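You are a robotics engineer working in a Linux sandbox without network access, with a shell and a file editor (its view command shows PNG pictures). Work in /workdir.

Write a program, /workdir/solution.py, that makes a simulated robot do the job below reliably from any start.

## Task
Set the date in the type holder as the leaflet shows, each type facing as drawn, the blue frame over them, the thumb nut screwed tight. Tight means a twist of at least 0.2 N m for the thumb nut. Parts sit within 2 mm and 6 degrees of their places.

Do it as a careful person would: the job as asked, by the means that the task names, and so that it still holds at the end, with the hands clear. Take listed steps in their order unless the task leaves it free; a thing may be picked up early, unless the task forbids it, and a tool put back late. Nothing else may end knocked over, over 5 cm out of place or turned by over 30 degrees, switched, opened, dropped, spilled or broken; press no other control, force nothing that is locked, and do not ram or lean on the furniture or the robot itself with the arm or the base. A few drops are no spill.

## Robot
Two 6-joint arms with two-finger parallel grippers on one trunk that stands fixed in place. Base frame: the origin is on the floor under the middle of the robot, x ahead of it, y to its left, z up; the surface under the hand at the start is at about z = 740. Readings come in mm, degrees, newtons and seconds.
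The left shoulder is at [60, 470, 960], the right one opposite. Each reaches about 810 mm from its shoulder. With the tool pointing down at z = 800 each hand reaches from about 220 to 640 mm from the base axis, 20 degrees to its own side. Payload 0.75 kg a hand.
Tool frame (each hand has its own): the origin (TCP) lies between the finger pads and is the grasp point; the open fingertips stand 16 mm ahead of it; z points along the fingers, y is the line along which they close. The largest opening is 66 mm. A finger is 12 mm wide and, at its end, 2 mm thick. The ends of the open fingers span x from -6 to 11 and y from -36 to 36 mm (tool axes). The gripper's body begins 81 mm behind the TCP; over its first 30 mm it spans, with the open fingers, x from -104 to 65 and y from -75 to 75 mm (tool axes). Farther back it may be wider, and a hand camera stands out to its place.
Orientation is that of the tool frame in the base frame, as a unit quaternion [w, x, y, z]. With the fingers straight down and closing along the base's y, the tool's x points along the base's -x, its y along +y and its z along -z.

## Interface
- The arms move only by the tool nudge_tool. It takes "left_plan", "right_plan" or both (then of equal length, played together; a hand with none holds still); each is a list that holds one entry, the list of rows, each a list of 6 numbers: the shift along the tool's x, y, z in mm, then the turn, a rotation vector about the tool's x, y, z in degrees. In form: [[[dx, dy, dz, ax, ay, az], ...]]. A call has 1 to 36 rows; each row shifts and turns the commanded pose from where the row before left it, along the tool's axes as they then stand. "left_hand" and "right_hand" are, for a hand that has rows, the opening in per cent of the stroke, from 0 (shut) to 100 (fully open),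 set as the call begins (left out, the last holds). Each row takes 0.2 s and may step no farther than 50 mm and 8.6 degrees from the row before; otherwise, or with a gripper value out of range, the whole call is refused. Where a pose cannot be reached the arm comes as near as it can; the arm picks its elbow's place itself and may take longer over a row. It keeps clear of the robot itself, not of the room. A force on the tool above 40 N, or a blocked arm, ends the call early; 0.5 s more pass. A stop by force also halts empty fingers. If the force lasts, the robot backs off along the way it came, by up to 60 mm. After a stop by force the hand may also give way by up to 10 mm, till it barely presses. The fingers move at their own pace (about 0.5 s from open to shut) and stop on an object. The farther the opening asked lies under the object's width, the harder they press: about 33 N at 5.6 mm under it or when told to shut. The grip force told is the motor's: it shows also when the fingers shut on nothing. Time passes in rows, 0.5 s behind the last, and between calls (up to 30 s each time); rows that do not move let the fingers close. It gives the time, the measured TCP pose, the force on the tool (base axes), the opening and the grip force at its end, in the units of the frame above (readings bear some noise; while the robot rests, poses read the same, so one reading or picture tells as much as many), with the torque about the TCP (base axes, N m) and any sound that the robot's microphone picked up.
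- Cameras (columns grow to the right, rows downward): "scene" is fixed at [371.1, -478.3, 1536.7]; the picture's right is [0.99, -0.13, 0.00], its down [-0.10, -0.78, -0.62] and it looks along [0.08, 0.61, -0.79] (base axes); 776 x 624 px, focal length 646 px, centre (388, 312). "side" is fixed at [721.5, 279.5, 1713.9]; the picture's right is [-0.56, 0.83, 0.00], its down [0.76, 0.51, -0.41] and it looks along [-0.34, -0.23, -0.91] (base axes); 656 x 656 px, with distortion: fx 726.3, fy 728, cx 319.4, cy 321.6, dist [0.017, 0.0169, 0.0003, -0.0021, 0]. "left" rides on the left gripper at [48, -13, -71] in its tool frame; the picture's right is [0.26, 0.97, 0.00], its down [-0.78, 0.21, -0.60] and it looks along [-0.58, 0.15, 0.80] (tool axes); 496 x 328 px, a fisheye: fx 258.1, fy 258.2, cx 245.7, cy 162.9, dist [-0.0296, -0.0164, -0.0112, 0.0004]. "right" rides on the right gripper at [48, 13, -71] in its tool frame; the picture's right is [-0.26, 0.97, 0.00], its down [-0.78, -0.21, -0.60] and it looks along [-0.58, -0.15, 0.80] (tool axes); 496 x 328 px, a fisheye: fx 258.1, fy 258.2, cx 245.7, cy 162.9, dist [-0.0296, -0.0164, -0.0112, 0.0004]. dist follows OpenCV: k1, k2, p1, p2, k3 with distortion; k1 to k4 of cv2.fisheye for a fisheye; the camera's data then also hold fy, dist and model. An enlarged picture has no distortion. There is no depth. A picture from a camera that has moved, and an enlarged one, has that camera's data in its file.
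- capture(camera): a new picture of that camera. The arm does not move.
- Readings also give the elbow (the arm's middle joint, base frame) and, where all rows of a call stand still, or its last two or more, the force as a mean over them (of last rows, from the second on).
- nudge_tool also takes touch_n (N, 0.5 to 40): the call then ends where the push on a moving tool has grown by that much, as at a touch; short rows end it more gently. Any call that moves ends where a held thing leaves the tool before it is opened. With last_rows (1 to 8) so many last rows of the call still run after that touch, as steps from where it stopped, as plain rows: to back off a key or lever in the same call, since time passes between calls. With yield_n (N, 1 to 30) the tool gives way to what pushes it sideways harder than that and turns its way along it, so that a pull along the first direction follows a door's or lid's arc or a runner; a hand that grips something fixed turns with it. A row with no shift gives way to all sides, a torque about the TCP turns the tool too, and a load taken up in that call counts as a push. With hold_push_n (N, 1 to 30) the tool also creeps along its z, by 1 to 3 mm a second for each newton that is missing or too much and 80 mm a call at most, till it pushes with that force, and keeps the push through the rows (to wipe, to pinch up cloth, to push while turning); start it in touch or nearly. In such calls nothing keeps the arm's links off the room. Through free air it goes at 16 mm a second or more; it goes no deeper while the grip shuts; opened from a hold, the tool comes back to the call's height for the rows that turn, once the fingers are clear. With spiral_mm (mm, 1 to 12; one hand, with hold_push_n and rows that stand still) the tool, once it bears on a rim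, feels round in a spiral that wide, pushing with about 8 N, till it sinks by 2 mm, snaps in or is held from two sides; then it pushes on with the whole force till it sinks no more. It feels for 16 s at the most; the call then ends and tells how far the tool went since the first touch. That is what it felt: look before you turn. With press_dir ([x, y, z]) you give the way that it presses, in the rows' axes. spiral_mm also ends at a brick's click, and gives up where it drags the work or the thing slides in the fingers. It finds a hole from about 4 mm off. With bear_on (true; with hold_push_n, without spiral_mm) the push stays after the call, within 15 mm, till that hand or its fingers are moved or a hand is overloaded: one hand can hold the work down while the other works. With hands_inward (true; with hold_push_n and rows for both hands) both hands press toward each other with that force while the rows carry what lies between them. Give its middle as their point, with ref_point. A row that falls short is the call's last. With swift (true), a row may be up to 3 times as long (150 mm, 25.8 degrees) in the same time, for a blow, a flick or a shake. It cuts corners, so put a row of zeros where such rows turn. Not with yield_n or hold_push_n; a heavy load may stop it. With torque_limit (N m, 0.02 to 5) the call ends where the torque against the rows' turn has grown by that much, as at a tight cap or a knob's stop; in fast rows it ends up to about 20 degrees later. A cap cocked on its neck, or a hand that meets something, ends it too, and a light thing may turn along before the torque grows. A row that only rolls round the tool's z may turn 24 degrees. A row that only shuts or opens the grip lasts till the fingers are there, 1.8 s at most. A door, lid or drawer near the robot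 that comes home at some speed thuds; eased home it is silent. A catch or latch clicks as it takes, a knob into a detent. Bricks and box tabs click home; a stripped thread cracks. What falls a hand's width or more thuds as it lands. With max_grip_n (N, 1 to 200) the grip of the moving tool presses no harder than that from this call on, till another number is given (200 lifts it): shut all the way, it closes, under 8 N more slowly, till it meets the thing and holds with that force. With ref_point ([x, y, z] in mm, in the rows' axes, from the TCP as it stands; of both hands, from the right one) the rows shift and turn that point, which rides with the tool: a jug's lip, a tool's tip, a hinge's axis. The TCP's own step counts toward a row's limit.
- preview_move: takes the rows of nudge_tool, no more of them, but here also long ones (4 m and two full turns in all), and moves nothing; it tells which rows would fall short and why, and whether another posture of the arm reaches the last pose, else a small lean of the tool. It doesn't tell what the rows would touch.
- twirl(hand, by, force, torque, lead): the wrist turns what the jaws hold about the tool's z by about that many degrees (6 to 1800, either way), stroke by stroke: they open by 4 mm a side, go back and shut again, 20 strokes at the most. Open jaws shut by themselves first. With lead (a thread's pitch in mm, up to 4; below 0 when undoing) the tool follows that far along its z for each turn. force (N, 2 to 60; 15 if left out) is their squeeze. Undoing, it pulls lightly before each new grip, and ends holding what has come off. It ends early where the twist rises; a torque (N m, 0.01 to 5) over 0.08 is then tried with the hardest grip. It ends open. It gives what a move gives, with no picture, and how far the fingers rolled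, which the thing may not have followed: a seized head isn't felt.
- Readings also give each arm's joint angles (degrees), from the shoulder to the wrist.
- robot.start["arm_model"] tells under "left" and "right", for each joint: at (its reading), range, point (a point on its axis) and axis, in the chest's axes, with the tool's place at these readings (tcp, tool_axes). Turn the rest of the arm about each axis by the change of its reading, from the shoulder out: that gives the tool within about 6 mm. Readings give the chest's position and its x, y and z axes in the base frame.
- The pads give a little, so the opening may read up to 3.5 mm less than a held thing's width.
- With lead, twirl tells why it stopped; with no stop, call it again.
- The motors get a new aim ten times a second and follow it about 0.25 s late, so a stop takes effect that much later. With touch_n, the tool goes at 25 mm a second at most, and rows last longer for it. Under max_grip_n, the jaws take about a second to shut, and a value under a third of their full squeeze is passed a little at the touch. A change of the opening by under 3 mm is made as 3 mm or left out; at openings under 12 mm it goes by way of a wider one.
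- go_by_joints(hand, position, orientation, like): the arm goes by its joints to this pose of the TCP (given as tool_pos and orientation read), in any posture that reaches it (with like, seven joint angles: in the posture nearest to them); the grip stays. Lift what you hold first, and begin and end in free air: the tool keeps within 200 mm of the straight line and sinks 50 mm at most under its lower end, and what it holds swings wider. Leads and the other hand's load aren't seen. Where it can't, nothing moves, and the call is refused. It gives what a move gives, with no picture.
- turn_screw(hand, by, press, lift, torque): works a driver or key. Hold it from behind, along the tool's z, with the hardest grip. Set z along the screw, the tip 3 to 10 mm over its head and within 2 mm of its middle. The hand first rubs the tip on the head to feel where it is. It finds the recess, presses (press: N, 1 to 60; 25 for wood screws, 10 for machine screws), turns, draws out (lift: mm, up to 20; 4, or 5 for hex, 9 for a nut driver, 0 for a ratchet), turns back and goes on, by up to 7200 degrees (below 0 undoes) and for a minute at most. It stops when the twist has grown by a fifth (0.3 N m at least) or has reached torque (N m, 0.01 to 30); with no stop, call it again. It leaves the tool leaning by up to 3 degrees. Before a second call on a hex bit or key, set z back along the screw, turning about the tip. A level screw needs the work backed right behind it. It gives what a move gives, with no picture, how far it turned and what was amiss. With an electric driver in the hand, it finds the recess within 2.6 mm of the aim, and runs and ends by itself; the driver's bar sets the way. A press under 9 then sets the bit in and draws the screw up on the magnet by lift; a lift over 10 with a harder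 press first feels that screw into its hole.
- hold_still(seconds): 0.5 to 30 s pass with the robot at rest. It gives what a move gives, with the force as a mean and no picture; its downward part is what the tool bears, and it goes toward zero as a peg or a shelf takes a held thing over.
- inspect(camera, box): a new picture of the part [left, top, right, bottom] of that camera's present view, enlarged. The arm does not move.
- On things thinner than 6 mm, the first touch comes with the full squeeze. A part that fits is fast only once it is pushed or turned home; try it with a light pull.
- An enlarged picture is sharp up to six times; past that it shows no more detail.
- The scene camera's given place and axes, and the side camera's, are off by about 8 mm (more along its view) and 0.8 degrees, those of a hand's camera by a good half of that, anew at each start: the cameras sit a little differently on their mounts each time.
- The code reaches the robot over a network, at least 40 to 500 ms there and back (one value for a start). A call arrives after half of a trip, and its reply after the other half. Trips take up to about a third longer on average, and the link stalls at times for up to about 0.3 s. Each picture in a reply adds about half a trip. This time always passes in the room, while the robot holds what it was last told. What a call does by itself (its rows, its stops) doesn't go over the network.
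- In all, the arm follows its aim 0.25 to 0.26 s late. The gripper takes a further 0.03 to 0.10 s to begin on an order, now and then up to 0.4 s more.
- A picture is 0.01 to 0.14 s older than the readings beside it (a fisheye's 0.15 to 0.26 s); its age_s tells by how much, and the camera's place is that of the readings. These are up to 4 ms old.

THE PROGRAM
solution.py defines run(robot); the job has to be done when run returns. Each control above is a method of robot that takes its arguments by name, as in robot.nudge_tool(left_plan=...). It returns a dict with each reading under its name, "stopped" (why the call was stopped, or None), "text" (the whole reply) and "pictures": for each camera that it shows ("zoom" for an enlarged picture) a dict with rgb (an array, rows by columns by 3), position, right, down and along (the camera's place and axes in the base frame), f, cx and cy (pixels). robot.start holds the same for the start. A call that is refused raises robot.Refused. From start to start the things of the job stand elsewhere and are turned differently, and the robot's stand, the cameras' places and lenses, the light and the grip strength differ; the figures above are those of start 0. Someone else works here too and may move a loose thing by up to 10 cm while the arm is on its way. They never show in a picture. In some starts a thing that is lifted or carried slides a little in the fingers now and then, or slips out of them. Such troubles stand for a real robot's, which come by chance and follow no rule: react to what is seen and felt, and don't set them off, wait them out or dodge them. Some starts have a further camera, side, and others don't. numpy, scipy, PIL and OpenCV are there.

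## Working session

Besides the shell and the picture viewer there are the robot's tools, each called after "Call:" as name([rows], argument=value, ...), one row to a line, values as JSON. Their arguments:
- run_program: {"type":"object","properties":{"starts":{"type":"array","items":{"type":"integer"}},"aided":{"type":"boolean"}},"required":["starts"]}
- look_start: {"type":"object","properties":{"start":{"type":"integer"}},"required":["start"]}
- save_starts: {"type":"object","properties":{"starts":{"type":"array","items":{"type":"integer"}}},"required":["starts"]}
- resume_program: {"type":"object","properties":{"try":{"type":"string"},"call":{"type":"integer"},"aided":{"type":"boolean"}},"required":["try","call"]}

Start 0 reads:
time_s: 0.0
left_tool_pos: [298.1, 190.8, 1080.1]
left_orientation: [-0.008, 0.001, 1.0, 0.008]
left_contact_force: [0.9, 0.1, 0.0]
left_ft_torque: [-0.01, 0.03, 0.0]
left_finger_gap: 65.9
left_grip_force: 0.0
left_joint angles: [49.5, 2.4, 0.0, 83.3, 0.1, 95.5, 49.3]
left_elbow: [107.0, 414.9, 1256.9]
right_tool_pos: [283.1, -55.0, 1080.9]
right_orientation: [-0.005, -0.004, 1.0, -0.01]
right_contact_force: [-0.9, -1.9, -0.4]
right_ft_torque: [0.02, 0.0, 0.04]
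right_finger_gap: 65.9
right_grip_force: 0.1
right_joint angles: [61.7, 26.2, 0.0, 48.8, 0.0, 106.4, 61.3]
right_elbow: [147.9, -306.0, 1202.9]
chest position: [-0.0, -0.1, 960.1]
chest axes: [[1.0, 0.0, 0.0], [0.0, 1.0, 0.0], [0.0, 0.0, 1.0]]
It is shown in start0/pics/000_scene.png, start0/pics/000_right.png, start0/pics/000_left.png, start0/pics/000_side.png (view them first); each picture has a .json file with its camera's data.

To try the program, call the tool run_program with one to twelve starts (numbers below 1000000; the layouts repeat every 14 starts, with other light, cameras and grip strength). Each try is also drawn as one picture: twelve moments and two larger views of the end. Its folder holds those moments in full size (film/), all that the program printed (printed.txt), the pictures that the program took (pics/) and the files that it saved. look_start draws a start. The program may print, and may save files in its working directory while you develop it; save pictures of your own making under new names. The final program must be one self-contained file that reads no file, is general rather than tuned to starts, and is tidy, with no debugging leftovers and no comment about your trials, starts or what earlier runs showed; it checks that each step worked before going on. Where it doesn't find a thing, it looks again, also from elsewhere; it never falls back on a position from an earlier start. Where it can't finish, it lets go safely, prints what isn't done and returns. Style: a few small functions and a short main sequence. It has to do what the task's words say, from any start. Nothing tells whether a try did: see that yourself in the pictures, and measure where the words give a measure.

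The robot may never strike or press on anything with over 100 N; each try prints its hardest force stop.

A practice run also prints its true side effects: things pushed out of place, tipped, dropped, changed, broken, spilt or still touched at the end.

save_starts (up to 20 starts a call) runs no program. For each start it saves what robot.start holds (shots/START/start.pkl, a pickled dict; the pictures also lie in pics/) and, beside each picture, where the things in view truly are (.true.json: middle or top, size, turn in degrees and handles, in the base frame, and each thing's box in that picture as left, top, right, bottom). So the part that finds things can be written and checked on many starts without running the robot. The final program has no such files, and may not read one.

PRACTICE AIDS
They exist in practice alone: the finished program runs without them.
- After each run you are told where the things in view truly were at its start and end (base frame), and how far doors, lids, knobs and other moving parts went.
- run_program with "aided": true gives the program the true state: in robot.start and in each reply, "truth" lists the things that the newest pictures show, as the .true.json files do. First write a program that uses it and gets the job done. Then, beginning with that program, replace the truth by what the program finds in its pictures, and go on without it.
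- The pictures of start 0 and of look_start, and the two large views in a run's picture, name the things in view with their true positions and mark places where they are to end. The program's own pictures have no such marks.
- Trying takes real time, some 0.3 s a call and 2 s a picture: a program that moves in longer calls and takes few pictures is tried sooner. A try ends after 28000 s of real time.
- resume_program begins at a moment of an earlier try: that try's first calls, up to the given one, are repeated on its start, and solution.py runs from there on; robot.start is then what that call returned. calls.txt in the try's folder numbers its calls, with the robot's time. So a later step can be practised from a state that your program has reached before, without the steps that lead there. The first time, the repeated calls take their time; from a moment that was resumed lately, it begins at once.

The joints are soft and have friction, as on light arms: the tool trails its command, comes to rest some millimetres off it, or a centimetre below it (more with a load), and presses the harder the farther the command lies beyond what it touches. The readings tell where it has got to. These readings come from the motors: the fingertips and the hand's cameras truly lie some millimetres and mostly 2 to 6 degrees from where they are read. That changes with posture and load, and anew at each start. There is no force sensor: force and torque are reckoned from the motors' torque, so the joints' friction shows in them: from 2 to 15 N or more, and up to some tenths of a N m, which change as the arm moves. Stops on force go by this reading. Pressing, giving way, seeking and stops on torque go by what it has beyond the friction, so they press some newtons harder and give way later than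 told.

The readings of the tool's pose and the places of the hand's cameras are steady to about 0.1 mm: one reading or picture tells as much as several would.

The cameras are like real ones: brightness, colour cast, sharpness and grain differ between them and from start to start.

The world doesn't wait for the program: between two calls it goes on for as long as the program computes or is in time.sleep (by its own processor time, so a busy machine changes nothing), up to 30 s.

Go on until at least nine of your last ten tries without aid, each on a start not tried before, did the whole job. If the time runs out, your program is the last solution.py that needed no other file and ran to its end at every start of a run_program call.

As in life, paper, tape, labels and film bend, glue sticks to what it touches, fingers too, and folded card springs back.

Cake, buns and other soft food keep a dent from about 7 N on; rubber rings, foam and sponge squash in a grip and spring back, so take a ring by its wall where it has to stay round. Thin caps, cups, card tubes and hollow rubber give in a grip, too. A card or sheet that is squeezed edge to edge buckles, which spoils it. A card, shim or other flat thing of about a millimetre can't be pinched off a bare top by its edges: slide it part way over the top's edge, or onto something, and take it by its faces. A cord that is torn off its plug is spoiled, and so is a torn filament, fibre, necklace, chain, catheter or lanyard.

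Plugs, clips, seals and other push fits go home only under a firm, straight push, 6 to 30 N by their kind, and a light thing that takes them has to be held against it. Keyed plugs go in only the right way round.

```bash
cd /workdir; ls -laR . | head -50; cat start0/pics/*.json; nproc; free -g; python3 -V
```

```text
.:
total 16
drwxr-xr-x  4 agent agent 4096 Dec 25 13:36 .
drwxr-xr-x 22 root  root  4096 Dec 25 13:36 ..
drwxr-xr-x  2 agent agent 4096 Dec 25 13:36 pics
drwxr-xr-x  3 agent agent 4096 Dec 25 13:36 start0

./pics:
total 8
drwxr-xr-x 2 agent agent 4096 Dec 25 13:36 .
drwxr-xr-x 4 agent agent 4096 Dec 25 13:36 ..

./start0:
total 12
drwxr-xr-x 3 agent agent 4096 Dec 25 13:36 .
drwxr-xr-x 4 agent agent 4096 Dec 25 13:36 ..
drwxr-xr-x 2 agent agent 4096 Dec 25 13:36 pics

./start0/pics:
total 1680
drwxr-xr-x 2 agent agent   4096 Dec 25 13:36 .
drwxr-xr-x 3 agent agent   4096 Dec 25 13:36 ..
-rw-r--r-- 1 agent agent    274 Jan  1  1970 000_left.json
-rw-r--r-- 1 agent agent 204392 Jan  1  1970 000_left.png
-rw-r--r-- 1 agent agent    274 Jan  1  1970 000_right.json
-rw-r--r-- 1 agent agent 209971 Jan  1  1970 000_right.png
-rw-r--r-- 1 agent agent    195 Jan  1  1970 000_scene.json
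-rw-r--r-- 1 agent agent 594340 Jan  1  1970 000_scene.png
-rw-r--r-- 1 agent agent    272 Jan  1  1970 000_side.json
-rw-r--r-- 1 agent agent 679346 Jan  1  1970 000_side.png
{"position": [250.6, 177.3, 1151.1], "right": [-0.2525, 0.9675, 0.0186], "down": [0.7844, 0.1934, 0.5893], "along": [0.5665, 0.1634, -0.8077], "f": 258.1, "cx": 245.7, "cy": 162.9, "fy": 258.2, "dist": [-0.0296, -0.0164, -0.0112, 0.0004], "model": "fisheye", "age_s": 0.191}{"position": [235.7, -41.2, 1152.6], "right": [0.2504, 0.9679, -0.0215], "down": [0.7826, -0.1892, 0.5931], "along": [0.57, -0.1653, -0.8048], "f": 258.1, "cx": 245.7, "cy": 162.9, "fy": 258.2, "dist": [-0.0296, -0.0164, -0.0112, 0.0004], "model": "fisheye", "age_s": 0.232}{"position": [371.1, -478.3, 1536.7], "right": [0.9914, -0.131, 0.0], "down": [-0.103, -0.7795, -0.6179], "along": [0.0809, 0.6126, -0.7863], "f": 646.5, "cx": 388.0, "cy": 312.0, "age_s": 0.038}{"position": [721.5, 279.5, 1713.9], "right": [-0.5565, 0.8308, 0.0], "down": [0.757, 0.5071, -0.4121], "along": [-0.3424, -0.2294, -0.9111], "f": 726.3, "cx": 319.4, "cy": 321.6, "fy": 728.0, "dist": [0.017, 0.0169, 0.0003, -0.0021, 0], "model": "radial", "age_s": 0.022}2
               total        used        free      shared  buff/cache   available
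Mem:               3           0           3           0           0           3
Swap:              0           0           0
Python 3.13.15
```

View /workdir/start0/pics/000_scene.png

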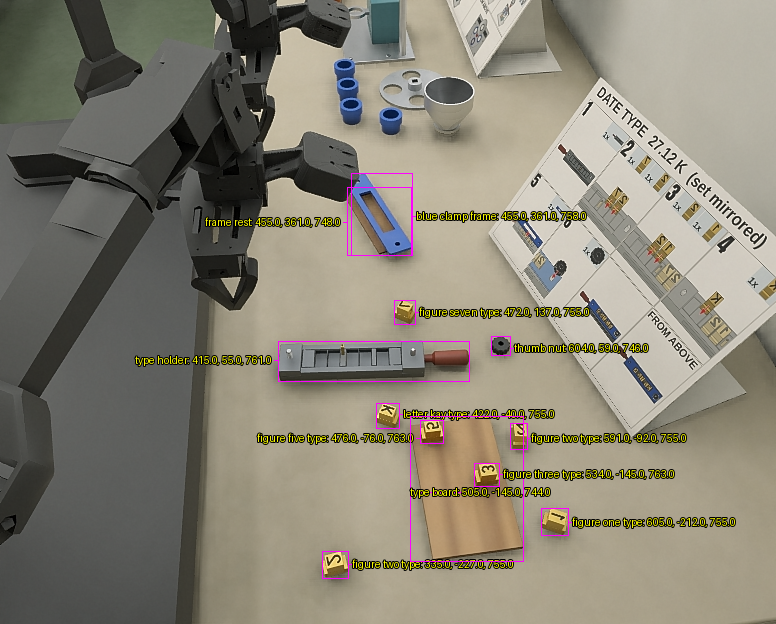

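View /workdir/start0/pics/000_right.png

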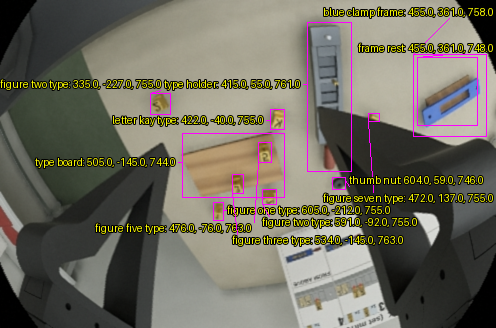

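View /workdir/start0/pics/000_left.png

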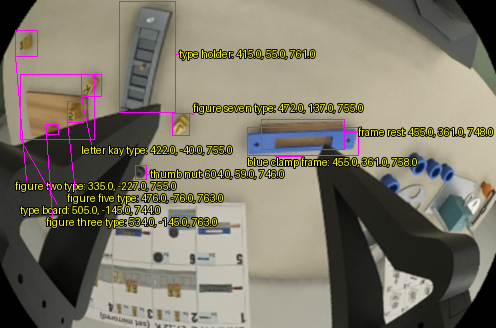

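View /workdir/start0/pics/000_side.png

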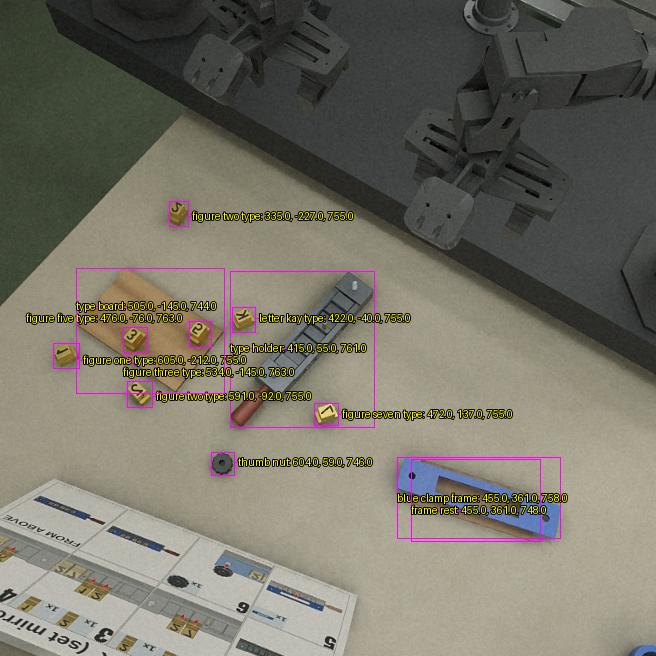

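Call:
save_starts(starts=[0,1,2,3,4,5,6,7,8,9,10,11,12,13,14,15,16,17,18,19])

```text
shots/0: start.pkl, pics/000_scene.true.json, pics/000_right.true.json, pics/000_left.true.json, pics/000_side.true.json
shots/1: start.pkl, pics/000_scene.true.json, pics/000_right.true.json, pics/000_left.true.json, pics/000_side.true.json
shots/2: start.pkl, pics/000_scene.true.json, pics/000_right.true.json, pics/000_left.true.json, pics/000_side.true.json
shots/3: start.pkl, pics/000_scene.true.json, pics/000_right.true.json, pics/000_left.true.json, pics/000_side.true.json
shots/4: start.pkl, pics/000_scene.true.json, pics/000_right.true.json, pics/000_left.true.json, pics/000_side.true.json
shots/5: start.pkl, pics/000_scene.true.json, pics/000_right.true.json, pics/000_left.true.json, pics/000_side.true.json
shots/6: start.pkl, pics/000_scene.true.json, pics/000_right.true.json, pics/000_left.true.json, pics/000_side.true.json
shots/7: start.pkl, pics/000_scene.true.json, pics/000_right.true.json, pics/000_left.true.json, pics/000_side.true.json
shots/8: start.pkl, pics/000_scene.true.json, pics/000_right.true.json, pics/000_left.true.json, pics/000_side.true.json
shots/9: start.pkl, pics/000_scene.true.json, pics/000_right.true.json, pics/000_left.true.json, pics/000_side.true.json
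shots/10: start.pkl, pics/000_scene.true.json, pics/000_right.true.json, pics/000_left.true.json, pics/000_side.true.json
shots/11: start.pkl, pics/000_scene.true.json, pics/000_right.true.json, pics/000_left.true.json, pics/000_side.true.json
shots/12: start.pkl, pics/000_scene.true.json, pics/000_right.true.json, pics/000_left.true.json, pics/000_side.true.json
shots/13: start.pkl, pics/000_scene.true.json, pics/000_right.true.json, pics/000_left.true.json, pics/000_side.true.json
shots/14: start.pkl, pics/000_scene.true.json, pics/000_right.true.json, pics/000_left.true.json, pics/000_side.true.json
shots/15: start.pkl, pics/000_scene.true.json, pics/000_right.true.json, pics/000_left.true.json, pics/000_side.true.json
shots/16: start.pkl, pics/000_scene.true.json, pics/000_right.true.json, pics/000_left.true.json, pics/000_side.true.json
shots/17: start.pkl, pics/000_scene.true.json, pics/000_right.true.json, pics/000_left.true.json, pics/000_side.true.json
shots/18: start.pkl, pics/000_scene.true.json, pics/000_right.true.json, pics/000_left.true.json, pics/000_side.true.json
shots/19: start.pkl, pics/000_scene.true.json, pics/000_right.true.json, pics/000_left.true.json, pics/000_side.true.json
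```

```bash
cd /workdir; ls -R shots | head -40; cat shots/0/pics/*scene.true.json; pip list 2>/dev/null
```

```text
shots:
0
1
10
11
12
13
14
15
16
17
18
19
2
3
4
5
6
7
8
9

shots/0:
pics
start.pkl

shots/0/pics:
000_left.json
000_left.png
000_left.true.json
000_right.json
000_right.png
000_right.true.json
000_scene.json
000_scene.png
000_scene.true.json
000_side.json
000_side.png
000_side.true.json

{"time_s": 0.0, "things": [{"name": "type holder", "centre": [415.0, 55.0, 761.0], "size": [273.0, 48.0, 41.0], "yaw": 174.0, "tilt": 0, "foot_top_z": [740.0, 781.0], "box": [278, 341, 469, 381]}, {"name": "figure one type", "centre": [605.0, -212.0, 755.0], "size": [16.0, 28.0, 31.0], "yaw": -118.0, "tilt": 0, "foot_top_z": [740.0, 770.0], "box": [541, 508, 568, 535]}, {"name": "letter kay type", "centre": [422.0, -40.0, 755.0], "size": [16.0, 28.0, 31.0], "yaw": 62.0, "tilt": 0, "foot_top_z": [740.0, 770.0], "box": [376, 403, 399, 428]}, {"name": "figure two type", "centre": [591.0, -92.0, 755.0], "size": [16.0, 28.0, 31.0], "yaw": 170.0, "tilt": 0, "foot_top_z": [740.0, 770.0], "box": [510, 423, 527, 449]}, {"name": "figure seven type", "centre": [472.0, 137.0, 755.0], "size": [16.0, 28.0, 31.0], "yaw": 54.0, "tilt": 0, "foot_top_z": [740.0, 770.0], "box": [394, 300, 415, 324]}, {"name": "figure two type", "centre": [335.0, -227.0, 755.0], "size": [16.0, 28.0, 31.0], "yaw": -83.0, "tilt": 0, "foot_top_z": [740.0, 770.0], "box": [322, 551, 348, 578]}, {"name": "blue clamp frame", "centre": [455.0, 361.0, 758.0], "size": [208.0, 42.0, 5.0], "yaw": -74.0, "tilt": 0, "foot_top_z": [756.0, 761.0], "box": [351, 173, 412, 255]}, {"name": "thumb nut", "centre": [604.0, 59.0, 746.0], "size": [28.0, 28.0, 12.0], "yaw": -75.0, "tilt": 0, "foot_top_z": [740.0, 752.0], "box": [491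, 336, 510, 355]}, {"name": "figure five type", "centre": [476.0, -76.0, 763.0], "size": [16.0, 28.0, 31.0], "yaw": -90.0, "tilt": 0, "foot_top_z": [748.0, 778.0], "box": [420, 420, 443, 443]}, {"name": "frame rest", "centre": [455.0, 361.0, 748.0], "size": [160.0, 60.0, 16.0], "yaw": -74.0, "tilt": 0, "foot_top_z": [740.0, 756.0], "box": [347, 187, 411, 255]}, {"name": "type board", "centre": [505.0, -145.0, 744.0], "size": [180.0, 110.0, 8.0], "yaw": -90.0, "tilt": 0, "foot_top_z": [740.0, 748.0], "box": [410, 416, 523, 561]}, {"name": "figure three type", "centre": [534.0, -145.0, 763.0], "size": [16.0, 28.0, 31.0], "yaw": -90.0, "tilt": 0, "foot_top_z": [748.0, 778.0], "box": [474, 463, 499, 486]}]}
```

```bash
cd /workdir; python3 -c "
import pickle,numpy as np,cv2,scipy
print(np.__version__,cv2.__version__,scipy.__version__)
d=pickle.load(open('shots/0/start.pkl','rb'))
for k,v in d.items():
    if k=='pictures':
        for c,p in v.items(): print(c,{a:(b if a!='rgb' else b.shape) for a,b in p.items()})
    else: print(k,repr(v))
"
python3 -c "
import json,glob,pickle
for s in range(20):
    d=pickle.load(open(f'shots/{s}/start.pkl','rb'))
    th={}
    print('---',s,list(d['pictures']),d['left_tool_pos'],d['right_tool_pos'],d['pictures']['scene']['position'], d['pictures']['scene']['f'],d['pictures']['scene']['rgb'].shape)
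    t=json.load(open(f'shots/{s}/pics/000_scene.true.json'))
    for x in t['things']: print('   ',x['name'],x['centre'],x['size'],x['yaw'],x['tilt'])
" > /tmp/all.txt; head -200 /tmp/all.txt; python3 -c "import torch" ; python3 -c "import sklearn"; python3 -c "import matplotlib"; which gcc g++; fc-list | head
```

```text
2.3.5 4.12.0 1.16.1
stopped None
text 'time_s: 0.0\nleft_tool_pos: [298.1, 190.8, 1080.1]\nleft_orientation: [-0.008, 0.001, 1.0, 0.008]\nleft_contact_force: [0.9, 0.1, 0.0]\nleft_ft_torque: [-0.01, 0.03, 0.0]\nleft_finger_gap: 65.9\nleft_grip_force: 0.0\nleft_joint angles: [49.5, 2.4, 0.0, 83.3, 0.1, 95.5, 49.3]\nleft_elbow: [107.0, 414.9, 1256.9]\nright_tool_pos: [283.1, -55.0, 1080.9]\nright_orientation: [-0.005, -0.004, 1.0, -0.01]\nright_contact_force: [-0.9, -1.9, -0.4]\nright_ft_torque: [0.02, 0.0, 0.04]\nright_finger_gap: 65.9\nright_grip_force: 0.1\nright_joint angles: [61.7, 26.2, 0.0, 48.8, 0.0, 106.4, 61.3]\nright_elbow: [147.9, -306.0, 1202.9]\nchest position: [-0.0, -0.1, 960.1]\nchest axes: [[1.0, 0.0, 0.0], [0.0, 1.0, 0.0], [0.0, 0.0, 1.0]]'
time_s 0.0
left_tool_pos [298.1, 190.8, 1080.1]
left_orientation [-0.008, 0.001, 1.0, 0.008]
left_contact_force [0.9, 0.1, 0.0]
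left_ft_torque [-0.01, 0.03, 0.0]
left_finger_gap 65.9
left_grip_force 0.0
left_joint angles [49.5, 2.4, 0.0, 83.3, 0.1, 95.5, 49.3]
left_elbow [107.0, 414.9, 1256.9]
right_tool_pos [283.1, -55.0, 1080.9]
right_orientation [-0.005, -0.004, 1.0, -0.01]
right_contact_force [-0.9, -1.9, -0.4]
right_ft_torque [0.02, 0.0, 0.04]
right_finger_gap 65.9
right_grip_force 0.1
right_joint angles [61.7, 26.2, 0.0, 48.8, 0.0, 106.4, 61.3]
right_elbow [147.9, -306.0, 1202.9]
chest position [-0.0, -0.1, 960.1]
chest axes [[1.0, 0.0, 0.0], [0.0, 1.0, 0.0], [0.0, 0.0, 1.0]]
scene {'position': array([ 371.1, -478.3, 1536.7]), 'right': array([ 0.9914, -0.131 ,  0.    ]), 'down': array([-0.103 , -0.7795, -0.6179]), 'along': array([ 0.0809,  0.6126, -0.7863]), 'f': 646.5, 'cx': 388.0, 'cy': 312.0, 'age_s': 0.038, 'rgb': (624, 776, 3)}
right {'position': array([ 235.7,  -41.2, 1152.6]), 'right': array([ 0.2504,  0.9679, -0.0215]), 'down': array([ 0.7826, -0.1892,  0.5931]), 'along': array([ 0.57  , -0.1653, -0.8048]), 'f': 258.1, 'cx': 245.7, 'cy': 162.9, 'fy': 258.2, 'dist': array([-0.0296, -0.0164, -0.0112,  0.0004]), 'model': 'fisheye', 'age_s': 0.232, 'rgb': (328, 496, 3)}
left {'position': array([ 250.6,  177.3, 1151.1]), 'right': array([-0.2525,  0.9675,  0.0186]), 'down': array([0.7844, 0.1934, 0.5893]), 'along': array([ 0.5665,  0.1634, -0.8077]), 'f': 258.1, 'cx': 245.7, 'cy': 162.9, 'fy': 258.2, 'dist': array([-0.0296, -0.0164, -0.0112,  0.0004]), 'model': 'fisheye', 'age_s': 0.191, 'rgb': (328, 496, 3)}
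side {'position': array([ 721.5,  279.5, 1713.9]), 'right': array([-0.5565,  0.8308,  0.    ]), 'down': array([ 0.757 ,  0.5071, -0.4121]), 'along': array([-0.3424, -0.2294, -0.9111]), 'f': 726.3, 'cx': 319.4, 'cy': 321.6, 'fy': 728.0, 'dist': array([ 0.017 ,  0.0169,  0.0003, -0.0021,  0.    ]), 'model': 'radial', 'age_s': 0.022, 'rgb': (656, 656, 3)}
arm_model {'left': {'at': [49.47, 2.41, 0.0, 83.29, 0.11, 95.54, 49.32], 'range': [[-175.0, 175.0], [-104.0, 70.0], [0.0, 0.0], [2.0, 178.0], [-175.0, 175.0], [-105.0, 126.0], [-175.0, 175.0]], 'point': [[60.0, 470.0, -48.0], [60.0, 470.0, 0.0], [60.0, 470.0, 0.0], [106.9, 415.2, 297.2], [236.5, 263.6, 312.2], [301.3, 187.8, 319.7], [299.6, 189.4, 215.0]], 'axis': [[0.0, 0.0, -1.0], [0.7601, 0.6498, 0.0], [0.0, 0.0, 0.0], [0.7601, 0.6498, 0.0], [-0.648, 0.758, -0.0749], [0.7602, 0.6497, -0.002], [0.0157, -0.0153, 0.9998]], 'slides': [False, False, False, False, False, False, False], 'tcp': [298.2, 190.8, 120.0], 'tool_axes': [[-0.9999, 0.002, 0.0149], [0.0022, 0.9999, 0.0152], [-0.0149, 0.0153, -0.9998]]}, 'right': {'at': [61.73, 26.22, 0.0, 48.76, 0.03, 106.36, 61.29], 'range': [[-175.0, 175.0], [-104.0, 70.0], [0.0, 0.0], [2.0, 178.0], [-175.0, 175.0], [-105.0, 126.0], [-175.0, 175.0]], 'point': [[60.0, -470.0, -48.1], [60.0, -470.0, 0.0], [60.0, -470.0, 0.0], [148.1, -306.2, 242.8], [239.6, -136.1, 294.6], [285.3, -51.0, 320.5], [284.1, -53.1, 215.8]], 'axis': [[0.0, 0.0, 1.0], [-0.8807, 0.4736, 0.0], [0.0, 0.0, 0.0], [-0.8807, 0.4736, 0.0], [0.4574, 0.8507, 0.2591], [-0.8808, 0.4735, 0.0006], [-0.0116, -0.0204, -0.9997]], 'slides': [False, False, False, False, False, False, False], 'tcp': [283.1, -55.1, 120.8], 'tool_axes': [[-0.9999, -0.007, 0.011], [-0.0072, 0.9998, -0.0203], [-0.0108, -0.0204, -0.9997]]}}
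--- 0 ['scene', 'right', 'left', 'side'] [298.1, 190.8, 1080.1] [283.1, -55.0, 1080.9] [ 371.1 -478.3 1536.7] 646.5 (624, 776, 3)
    type holder [415.0, 55.0, 761.0] [273.0, 48.0, 41.0] 174.0 0
    figure one type [605.0, -212.0, 755.0] [16.0, 28.0, 31.0] -118.0 0
    letter kay type [422.0, -40.0, 755.0] [16.0, 28.0, 31.0] 62.0 0
    figure two type [591.0, -92.0, 755.0] [16.0, 28.0, 31.0] 170.0 0
    figure seven type [472.0, 137.0, 755.0] [16.0, 28.0, 31.0] 54.0 0
    figure two type [335.0, -227.0, 755.0] [16.0, 28.0, 31.0] -83.0 0
    blue clamp frame [455.0, 361.0, 758.0] [208.0, 42.0, 5.0] -74.0 0
    thumb nut [604.0, 59.0, 746.0] [28.0, 28.0, 12.0] -75.0 0
    figure five type [476.0, -76.0, 763.0] [16.0, 28.0, 31.0] -90.0 0
    frame rest [455.0, 361.0, 748.0] [160.0, 60.0, 16.0] -74.0 0
    type board [505.0, -145.0, 744.0] [180.0, 110.0, 8.0] -90.0 0
    figure three type [534.0, -145.0, 763.0] [16.0, 28.0, 31.0] -90.0 0
--- 1 ['scene', 'right', 'left', 'side'] [371.4, 190.3, 991.7] [278.8, -72.9, 953.7] [ 767.6 -598.2 1489.3] 593.3 (624, 776, 3)
    type holder [341.0, 176.0, 761.0] [273.0, 48.0, 41.0] 75.0 0
    figure one type [517.0, -346.0, 748.0] [16.0, 28.0, 31.0] 115.0 90
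    letter kay type [692.0, -298.0, 755.0] [16.0, 28.0, 31.0] 157.0 0
    figure two type [348.0, -372.0, 755.0] [16.0, 28.0, 31.0] 0.0 0
    figure seven type [435.0, -176.0, 760.0] [16.0, 28.0, 31.0] -122.0 45
    figure two type [291.0, -31.0, 755.0] [16.0, 28.0, 31.0] -166.0 0
    blue clamp frame [507.0, 304.0, 758.0] [208.0, 42.0, 5.0] -86.0 0
    thumb nut [540.0, 108.0, 746.0] [28.0, 28.0, 12.0] -6.0 0
    figure five type [481.0, -154.0, 763.0] [16.0, 28.0, 31.0] -102.0 0
    frame rest [507.0, 304.0, 748.0] [160.0, 60.0, 16.0] -86.0 0
    type board [496.0, -227.0, 744.0] [180.0, 110.0, 8.0] -102.0 0
    figure three type [524.0, -233.0, 763.0] [16.0, 28.0, 31.0] -102.0 0
    blue dosing cup [515.0, 470.0, 758.0] [46.0, 46.0, 37.0] -90.0 0
    blue dosing cup [440.0, 515.0, 758.0] [46.0, 46.0, 37.0] -90.0 0
    steel hopper [625.0, 450.0, 786.0] [97.0, 95.0, 92.0] -90.0 0
    date type leaflet [719.0, -41.0, 873.0] [420.0, 193.0, 265.0] -88.0 0
--- 2 ['scene', 'right', 'left', 'side'] [322.7, 146.0, 1059.8] [274.5, -88.6, 1078.7] [ 275.6  776.2 1422.3] 825.8 (624, 776, 3)
    type holder [425.0, 73.0, 761.0] [273.0, 48.0, 41.0] 32.0 0
    figure one type [602.0, 17.0, 755.0] [16.0, 28.0, 31.0] -12.0 0
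    letter kay type [410.0, -174.0, 755.0] [16.0, 28.0, 31.0] -169.0 0
    figure two type [674.0, -308.0, 755.0] [16.0, 28.0, 31.0] 83.0 0
    figure seven type [515.0, -122.0, 755.0] [16.0, 28.0, 31.0] 102.0 0
    figure two type [318.0, -144.0, 755.0] [16.0, 28.0, 31.0] -2.0 0
    blue clamp frame [604.0, 285.0, 758.0] [208.0, 42.0, 5.0] -91.0 0
    thumb nut [467.0, 247.0, 746.0] [28.0, 28.0, 12.0] -150.0 0
    figure five type [476.0, -176.0, 763.0] [16.0, 28.0, 31.0] -90.0 0
    type board [505.0, -245.0, 744.0] [180.0, 110.0, 8.0] -90.0 0
    figure three type [534.0, -245.0, 763.0] [16.0, 28.0, 31.0] -90.0 0
--- 3 ['scene', 'right', 'left', 'side'] [331.6, 122.9, 1047.9] [263.4, -118.5, 1075.0] [ 159.5  670.9 1447.8] 774.7 (624, 776, 3)
    type holder [338.0, 169.0, 761.0] [273.0, 48.0, 41.0] 61.0 0
    figure one type [621.0, -396.0, 755.0] [16.0, 28.0, 31.0] -112.0 0
    letter kay type [419.0, -416.0, 755.0] [16.0, 28.0, 31.0] -76.0 0
    figure two type [391.0, -262.0, 755.0] [16.0, 28.0, 31.0] -138.0 0
    figure seven type [554.0, -157.0, 755.0] [16.0, 28.0, 31.0] -73.0 0
    figure two type [454.0, -370.0, 763.0] [16.0, 28.0, 31.0] -28.0 0
    blue clamp frame [576.0, 237.0, 758.0] [208.0, 42.0, 5.0] -100.0 0
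    thumb nut [508.0, -12.0, 746.0] [28.0, 28.0, 12.0] 127.0 0
    figure five type [456.0, -220.0, 763.0] [16.0, 28.0, 31.0] -84.0 0
    frame rest [576.0, 237.0, 748.0] [160.0, 60.0, 16.0] -100.0 0
    type board [492.0, -285.0, 744.0] [180.0, 110.0, 8.0] -84.0 0
    figure three type [521.0, -282.0, 763.0] [16.0, 28.0, 31.0] -84.0 0
--- 4 ['scene', 'right', 'left', 'side'] [319.6, 152.8, 1043.6] [327.5, -132.2, 999.1] [  164.5 -1043.1  1569.5] 857.2 (624, 776, 3)
    type holder [314.0, 30.0, 761.0] [273.0, 48.0, 41.0] -70.0 0
    figure one type [392.0, -282.0, 755.0] [16.0, 28.0, 31.0] -47.0 0
    letter kay type [315.0, -251.0, 755.0] [16.0, 28.0, 31.0] 9.0 0
    figure two type [476.0, -405.0, 755.0] [16.0, 28.0, 31.0] -103.0 0
    figure seven type [553.0, 25.0, 755.0] [16.0, 28.0, 31.0] 87.0 0
    figure two type [417.0, -102.0, 755.0] [16.0, 28.0, 31.0] -111.0 0
    blue clamp frame [482.0, 244.0, 758.0] [208.0, 42.0, 5.0] -59.0 0
    thumb nut [604.0, 89.0, 746.0] [28.0, 28.0, 12.0] 114.0 0
    figure five type [476.0, -176.0, 763.0] [16.0, 28.0, 31.0] -90.0 0
    type board [505.0, -245.0, 744.0] [180.0, 110.0, 8.0] -90.0 0
    figure three type [534.0, -245.0, 763.0] [16.0, 28.0, 31.0] -90.0 0
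    frame rest [482.0, 244.0, 748.0] [160.0, 60.0, 16.0] -59.0 0
--- 5 ['scene', 'right', 'left', 'side'] [454.5, 335.6, 990.1] [340.3, -90.3, 1013.9] [ -83.7 -143.4 1475.7] 778.0 (624, 776, 3)
    type holder [485.0, 165.0, 761.0] [273.0, 48.0, 41.0] -89.0 0
    figure one type [610.0, 65.0, 755.0] [16.0, 28.0, 31.0] 35.0 0
    letter kay type [458.0, -165.0, 755.0] [16.0, 28.0, 31.0] -150.0 0
    figure two type [345.0, -30.0, 755.0] [16.0, 28.0, 31.0] -138.0 0
    figure seven type [562.0, 134.0, 755.0] [16.0, 28.0, 31.0] 158.0 0
    figure two type [647.0, -184.0, 755.0] [16.0, 28.0, 31.0] 3.0 0
    blue clamp frame [582.0, 358.0, 758.0] [208.0, 42.0, 5.0] -104.0 0
    thumb nut [382.0, 151.0, 746.0] [28.0, 28.0, 12.0] 63.0 0
    frame rest [582.0, 358.0, 748.0] [160.0, 60.0, 16.0] -104.0 0
    figure five type [526.0, -76.0, 763.0] [16.0, 28.0, 31.0] -90.0 0
    type board [555.0, -145.0, 744.0] [180.0, 110.0, 8.0] -90.0 0
    figure three type [584.0, -145.0, 763.0] [16.0, 28.0, 31.0] -90.0 0
    blue dosing cup [565.0, 620.0, 758.0] [46.0, 46.0, 37.0] -90.0 0
    steel hopper [675.0, 600.0, 786.0] [97.0, 95.0, 92.0] -90.0 0
    blue dosing cup [490.0, 665.0, 758.0] [46.0, 46.0, 37.0] -90.0 0
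    date type leaflet [807.0, 155.0, 873.0] [420.0, 193.0, 265.0] -108.0 0
--- 6 ['scene', 'right', 'left', 'side'] [350.1, 229.0, 1064.3] [345.2, -66.4, 1017.6] [ 860.1  512.7 1576.2] 728.1 (624, 776, 3)
    type holder [418.0, 153.0, 761.0] [273.0, 48.0, 41.0] -178.0 0
    figure one type [438.0, 33.0, 755.0] [16.0, 28.0, 31.0] -66.0 0
    letter kay type [297.0, -36.0, 755.0] [16.0, 28.0, 31.0] -87.0 0
    figure two type [616.0, -165.0, 755.0] [16.0, 28.0, 31.0] -132.0 0
    figure seven type [336.0, -131.0, 755.0] [16.0, 28.0, 31.0] -86.0 0
    figure two type [553.0, 19.0, 755.0] [16.0, 28.0, 31.0] 106.0 0
    blue clamp frame [440.0, 383.0, 758.0] [208.0, 42.0, 5.0] -96.0 0
    thumb nut [512.0, 88.0, 746.0] [28.0, 28.0, 12.0] 104.0 0
    figure five type [476.0, -126.0, 763.0] [16.0, 28.0, 31.0] -90.0 0
    type board [505.0, -195.0, 744.0] [180.0, 110.0, 8.0] -90.0 0
    figure three type [534.0, -195.0, 763.0] [16.0, 28.0, 31.0] -90.0 0
    frame rest [440.0, 383.0, 748.0] [160.0, 60.0, 16.0] -96.0 0
--- 7 ['scene', 'right', 'left', 'side'] [329.0, 130.3, 1044.2] [298.0, -191.1, 1085.3] [ 828.8 -415.9 1644.8] 602.6 (624, 776, 3)
    type holder [437.0, -65.0, 761.0] [273.0, 48.0, 41.0] 173.0 0
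    figure one type [616.0, -64.0, 755.0] [16.0, 28.0, 31.0] -126.0 0
    letter kay type [720.0, -342.0, 755.0] [16.0, 28.0, 31.0] -102.0 0
    figure two type [417.0, -210.0, 755.0] [16.0, 28.0, 31.0] 50.0 0
    figure seven type [542.0, 8.0, 755.0] [16.0, 28.0, 31.0] -83.0 0
    figure two type [336.0, -244.0, 755.0] [16.0, 28.0, 31.0] 110.0 0
    blue clamp frame [567.0, 224.0, 758.0] [208.0, 42.0, 5.0] -115.0 0
    thumb nut [335.0, 135.0, 746.0] [28.0, 28.0, 12.0] -64.0 0
    frame rest [567.0, 224.0, 748.0] [160.0, 60.0, 16.0] -115.0 0
    figure five type [526.0, -226.0, 763.0] [16.0, 28.0, 31.0] -90.0 0
    type board [555.0, -295.0, 744.0] [180.0, 110.0, 8.0] -90.0 0
    figure three type [584.0, -295.0, 763.0] [16.0, 28.0, 31.0] -90.0 0
--- 8 ['scene', 'right', 'left', 'side'] [311.3, 168.5, 1064.7] [345.6, -65.3, 1027.5] [ 858.5 -300.6 1601.1] 696.3 (624, 776, 3)
    type holder [396.0, 105.0, 761.0] [273.0, 48.0, 41.0] 49.0 0
    figure one type [381.0, -76.0, 755.0] [16.0, 28.0, 31.0] -99.0 0
    letter kay type [594.0, -41.0, 755.0] [16.0, 28.0, 31.0] 102.0 0
    figure two type [306.0, -313.0, 755.0] [16.0, 28.0, 31.0] 60.0 0
    figure seven type [626.0, -163.0, 755.0] [16.0, 28.0, 31.0] 73.0 0
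    figure two type [332.0, -100.0, 755.0] [16.0, 28.0, 31.0] 51.0 0
    blue clamp frame [504.0, 365.0, 758.0] [208.0, 42.0, 5.0] -79.0 0
    thumb nut [598.0, 171.0, 746.0] [28.0, 28.0, 12.0] -5.0 0
    figure five type [476.0, -176.0, 763.0] [16.0, 28.0, 31.0] -90.0 0
    type board [505.0, -245.0, 744.0] [180.0, 110.0, 8.0] -90.0 0
    figure three type [534.0, -245.0, 763.0] [16.0, 28.0, 31.0] -90.0 0
    frame rest [504.0, 365.0, 748.0] [160.0, 60.0, 16.0] -79.0 0
--- 9 ['scene', 'right', 'left', 'side'] [323.0, 144.0, 1039.6] [402.7, -234.9, 997.4] [ 511.4  612.3 1568.2] 710.2 (624, 776, 3)
    type holder [364.0, 33.0, 761.0] [273.0, 48.0, 41.0] -38.0 0
    figure one type [378.0, -284.0, 755.0] [16.0, 28.0, 31.0] -28.0 0
    letter kay type [380.0, -160.0, 755.0] [16.0, 28.0, 31.0] 104.0 0
    figure two type [556.0, -165.0, 748.0] [16.0, 28.0, 31.0] 50.0 90
    figure seven type [690.0, -238.0, 755.0] [16.0, 28.0, 31.0] 144.0 0
    figure two type [575.0, -102.0, 755.0] [16.0, 28.0, 31.0] 98.0 0
    blue clamp frame [476.0, 260.0, 758.0] [208.0, 42.0, 5.0] -62.0 0
    thumb nut [566.0, 74.0, 746.0] [28.0, 28.0, 12.0] 131.0 0
    figure five type [488.0, -207.0, 763.0] [16.0, 28.0, 31.0] -91.0 0
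    figure three type [545.0, -276.0, 763.0] [16.0, 28.0, 31.0] -91.0 0
    type board [516.0, -276.0, 744.0] [180.0, 110.0, 8.0] -91.0 0
    frame rest [476.0, 260.0, 748.0] [160.0, 60.0, 16.0] -62.0 0
--- 10 ['scene', 'right', 'left', 'side'] [320.4, 151.3, 1035.8] [335.1, -111.1, 1047.2] [ 291.7 -722.6 1377.1] 735.9 (624, 776, 3)
    type holder [418.0, 161.0, 761.0] [273.0, 48.0, 41.0] -179.0 0
    figure one type [410.0, -216.0, 755.0] [16.0, 28.0, 31.0] -26.0 0
    letter kay type [611.0, -264.0, 755.0] [16.0, 28.0, 31.0] 32.0 0
    figure two type [391.0, 65.0, 755.0] [16.0, 28.0, 31.0] 106.0 0
    figure seven type [474.0, -290.0, 755.0] [16.0, 28.0, 31.0] -112.0 0
    figure two type [289.0, -66.0, 755.0] [16.0, 28.0, 31.0] -143.0 0
    blue clamp frame [536.0, 398.0, 758.0] [208.0, 42.0, 5.0] -77.0 0
    thumb nut [440.0, 47.0, 746.0] [28.0, 28.0, 12.0] -106.0 0
    figure five type [476.0, -76.0, 763.0] [16.0, 28.0, 31.0] -90.0 0
    type board [505.0, -145.0, 744.0] [180.0, 110.0, 8.0] -90.0 0
    figure three type [534.0, -145.0, 763.0] [16.0, 28.0, 31.0] -90.0 0
    frame rest [536.0, 398.0, 748.0] [160.0, 60.0, 16.0] -77.0 0
--- 11 ['scene', 'right', 'left', 'side'] [334.0, 115.3, 1035.2] [337.4, -102.4, 977.2] [ 414.7 -536.9 1662. ] 605.7 (624, 776, 3)
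    type holder [560.0, 44.0, 761.0] [273.0, 48.0, 41.0] -13.0 0
    figure one type [614.0, -46.0, 755.0] [16.0, 28.0, 31.0] 31.0 0
    letter kay type [435.0, -98.0, 755.0] [16.0, 28.0, 31.0] -99.0 0
    figure two type [473.0, -401.0, 755.0] [16.0, 28.0, 31.0] 85.0 0
    figure seven type [415.0, -235.0, 755.0] [16.0, 28.0, 31.0] 119.0 0
    figure two type [762.0, -324.0, 755.0] [16.0, 28.0, 31.0] 146.0 0
    blue clamp frame [609.0, 291.0, 758.0] [208.0, 42.0, 5.0] -108.0 0
    thumb nut [414.0, 241.0, 746.0] [28.0, 28.0, 12.0] 116.0 0
    figure five type [576.0, -226.0, 763.0] [16.0, 28.0, 31.0] -90.0 0
    type board [605.0, -295.0, 744.0] [180.0, 110.0, 8.0] -90.0 0
    figure three type [634.0, -295.0, 763.0] [16.0, 28.0, 31.0] -90.0 0
    frame rest [609.0, 291.0, 748.0] [160.0, 60.0, 16.0] -108.0 0
--- 12 ['scene', 'right', 'left', 'side'] [344.7, 77.2, 1000.3] [360.0, -212.1, 1031.0] [ 774.7  462.6 1576.7] 657.1 (624, 776, 3)
    type holder [415.0, 31.0, 761.0] [273.0, 48.0, 41.0] -158.0 0
    figure one type [493.0, -136.0, 755.0] [16.0, 28.0, 31.0] -7.0 0
    letter kay type [396.0, -213.0, 755.0] [16.0, 28.0, 31.0] -149.0 0
    figure two type [664.0, -353.0, 755.0] [16.0, 28.0, 31.0] 86.0 0
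    figure seven type [329.0, -255.0, 755.0] [16.0, 28.0, 31.0] -103.0 0
    figure two type [615.0, 28.0, 755.0] [16.0, 28.0, 31.0] -117.0 0
    blue clamp frame [611.0, 197.0, 758.0] [208.0, 42.0, 5.0] -81.0 0
    thumb nut [480.0, 219.0, 746.0] [28.0, 28.0, 12.0] 110.0 0
    figure five type [526.0, -226.0, 763.0] [16.0, 28.0, 31.0] -90.0 0
    type board [555.0, -295.0, 744.0] [180.0, 110.0, 8.0] -90.0 0
    figure three type [584.0, -295.0, 763.0] [16.0, 28.0, 31.0] -90.0 0
    frame rest [611.0, 197.0, 748.0] [160.0, 60.0, 16.0] -81.0 0
--- 13 ['scene', 'right', 'left', 'side'] [344.4, 80.3, 1022.9] [352.2, -224.9, 1021.7] [ 597.9 -602.8 1649.5] 699.6 (624, 776, 3)
    type holder [441.0, -80.0, 761.0] [273.0, 48.0, 41.0] 7.0 0
    figure one type [487.0, -427.0, 755.0] [16.0, 28.0, 31.0] -7.0 0
    letter kay type [290.0, -452.0, 755.0] [16.0, 28.0, 31.0] 126.0 0
    figure two type [378.0, -166.0, 755.0] [16.0, 28.0, 31.0] 11.0 0
    figure seven type [620.0, -132.0, 755.0] [16.0, 28.0, 31.0] -26.0 0
    figure two type [462.0, -160.0, 755.0] [16.0, 28.0, 31.0] -139.0 0
    blue clamp frame [568.0, 164.0, 758.0] [208.0, 42.0, 5.0] -118.0 0
    thumb nut [448.0, 263.0, 746.0] [28.0, 28.0, 12.0] -135.0 0
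    figure five type [476.0, -226.0, 763.0] [16.0, 28.0, 31.0] -90.0 0
    type board [505.0, -295.0, 744.0] [180.0, 110.0, 8.0] -90.0 0
    figure three type [534.0, -295.0, 763.0] [16.0, 28.0, 31.0] -90.0 0
    frame rest [568.0, 164.0, 748.0] [160.0, 60.0, 16.0] -118.0 0
--- 14 ['scene', 'right', 'left', 'side'] [416.2, 396.9, 1014.5] [349.1, -31.8, 952.4] [ 351.1 -592.2 1397.8] 664.6 (624, 776, 3)
    type holder [415.0, 55.0, 761.0] [273.0, 48.0, 41.0] 174.0 0
    figure one type [605.0, -212.0, 755.0] [16.0, 28.0, 31.0] -118.0 0
    letter kay type [422.0, -40.0, 755.0] [16.0, 28.0, 31.0] 62.0 0
    figure two type [591.0, -92.0, 755.0] [16.0, 28.0, 31.0] 170.0 0
    figure seven type [472.0, 137.0, 755.0] [16.0, 28.0, 31.0] 54.0 0
    figure two type [335.0, -227.0, 755.0] [16.0, 28.0, 31.0] -83.0 0
    blue clamp frame [455.0, 361.0, 758.0] [208.0, 42.0, 5.0] -74.0 0
    thumb nut [604.0, 59.0, 746.0] [28.0, 28.0, 12.0] -75.0 0
    figure five type [476.0, -76.0, 763.0] [16.0, 28.0, 31.0] -90.0 0
    frame rest [455.0, 361.0, 748.0] [160.0, 60.0, 16.0] -74.0 0Traceback (most recent call last):
  File "<string>", line 1, in <module>
    import torch
ModuleNotFoundError: No module named 'torch'
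Traceback (most recent call last):
  File "<string>", line 1, in <module>
    import sklearn
ModuleNotFoundError: No module named 'sklearn'
Traceback (most recent call last):
  File "<string>", line 1, in <module>
    import matplotlib
ModuleNotFoundError: No module named 'matplotlib'
which: no gcc in (/usr/local/sbin:/usr/local/bin:/usr/sbin:/usr/bin:/sbin:/bin)
which: no g++ in (/usr/local/sbin:/usr/local/bin:/usr/sbin:/usr/bin:/sbin:/bin)
bash: fc-list: command not found
```

```bash
cd /workdir; mkdir -p v; python3 -c "
import cv2,numpy as np
for k in range(0,16,4):
    ims=[cv2.imread(f'shots/{s}/pics/000_scene.png') for s in range(k,k+4)]
    ims=[cv2.resize(i,(776,624)) for i in ims]
    cv2.imwrite(f'v/m{k}.png',np.vstack([np.hstack(ims[:2]),np.hstack(ims[2:])]))
"
```

```text
(no output)
```

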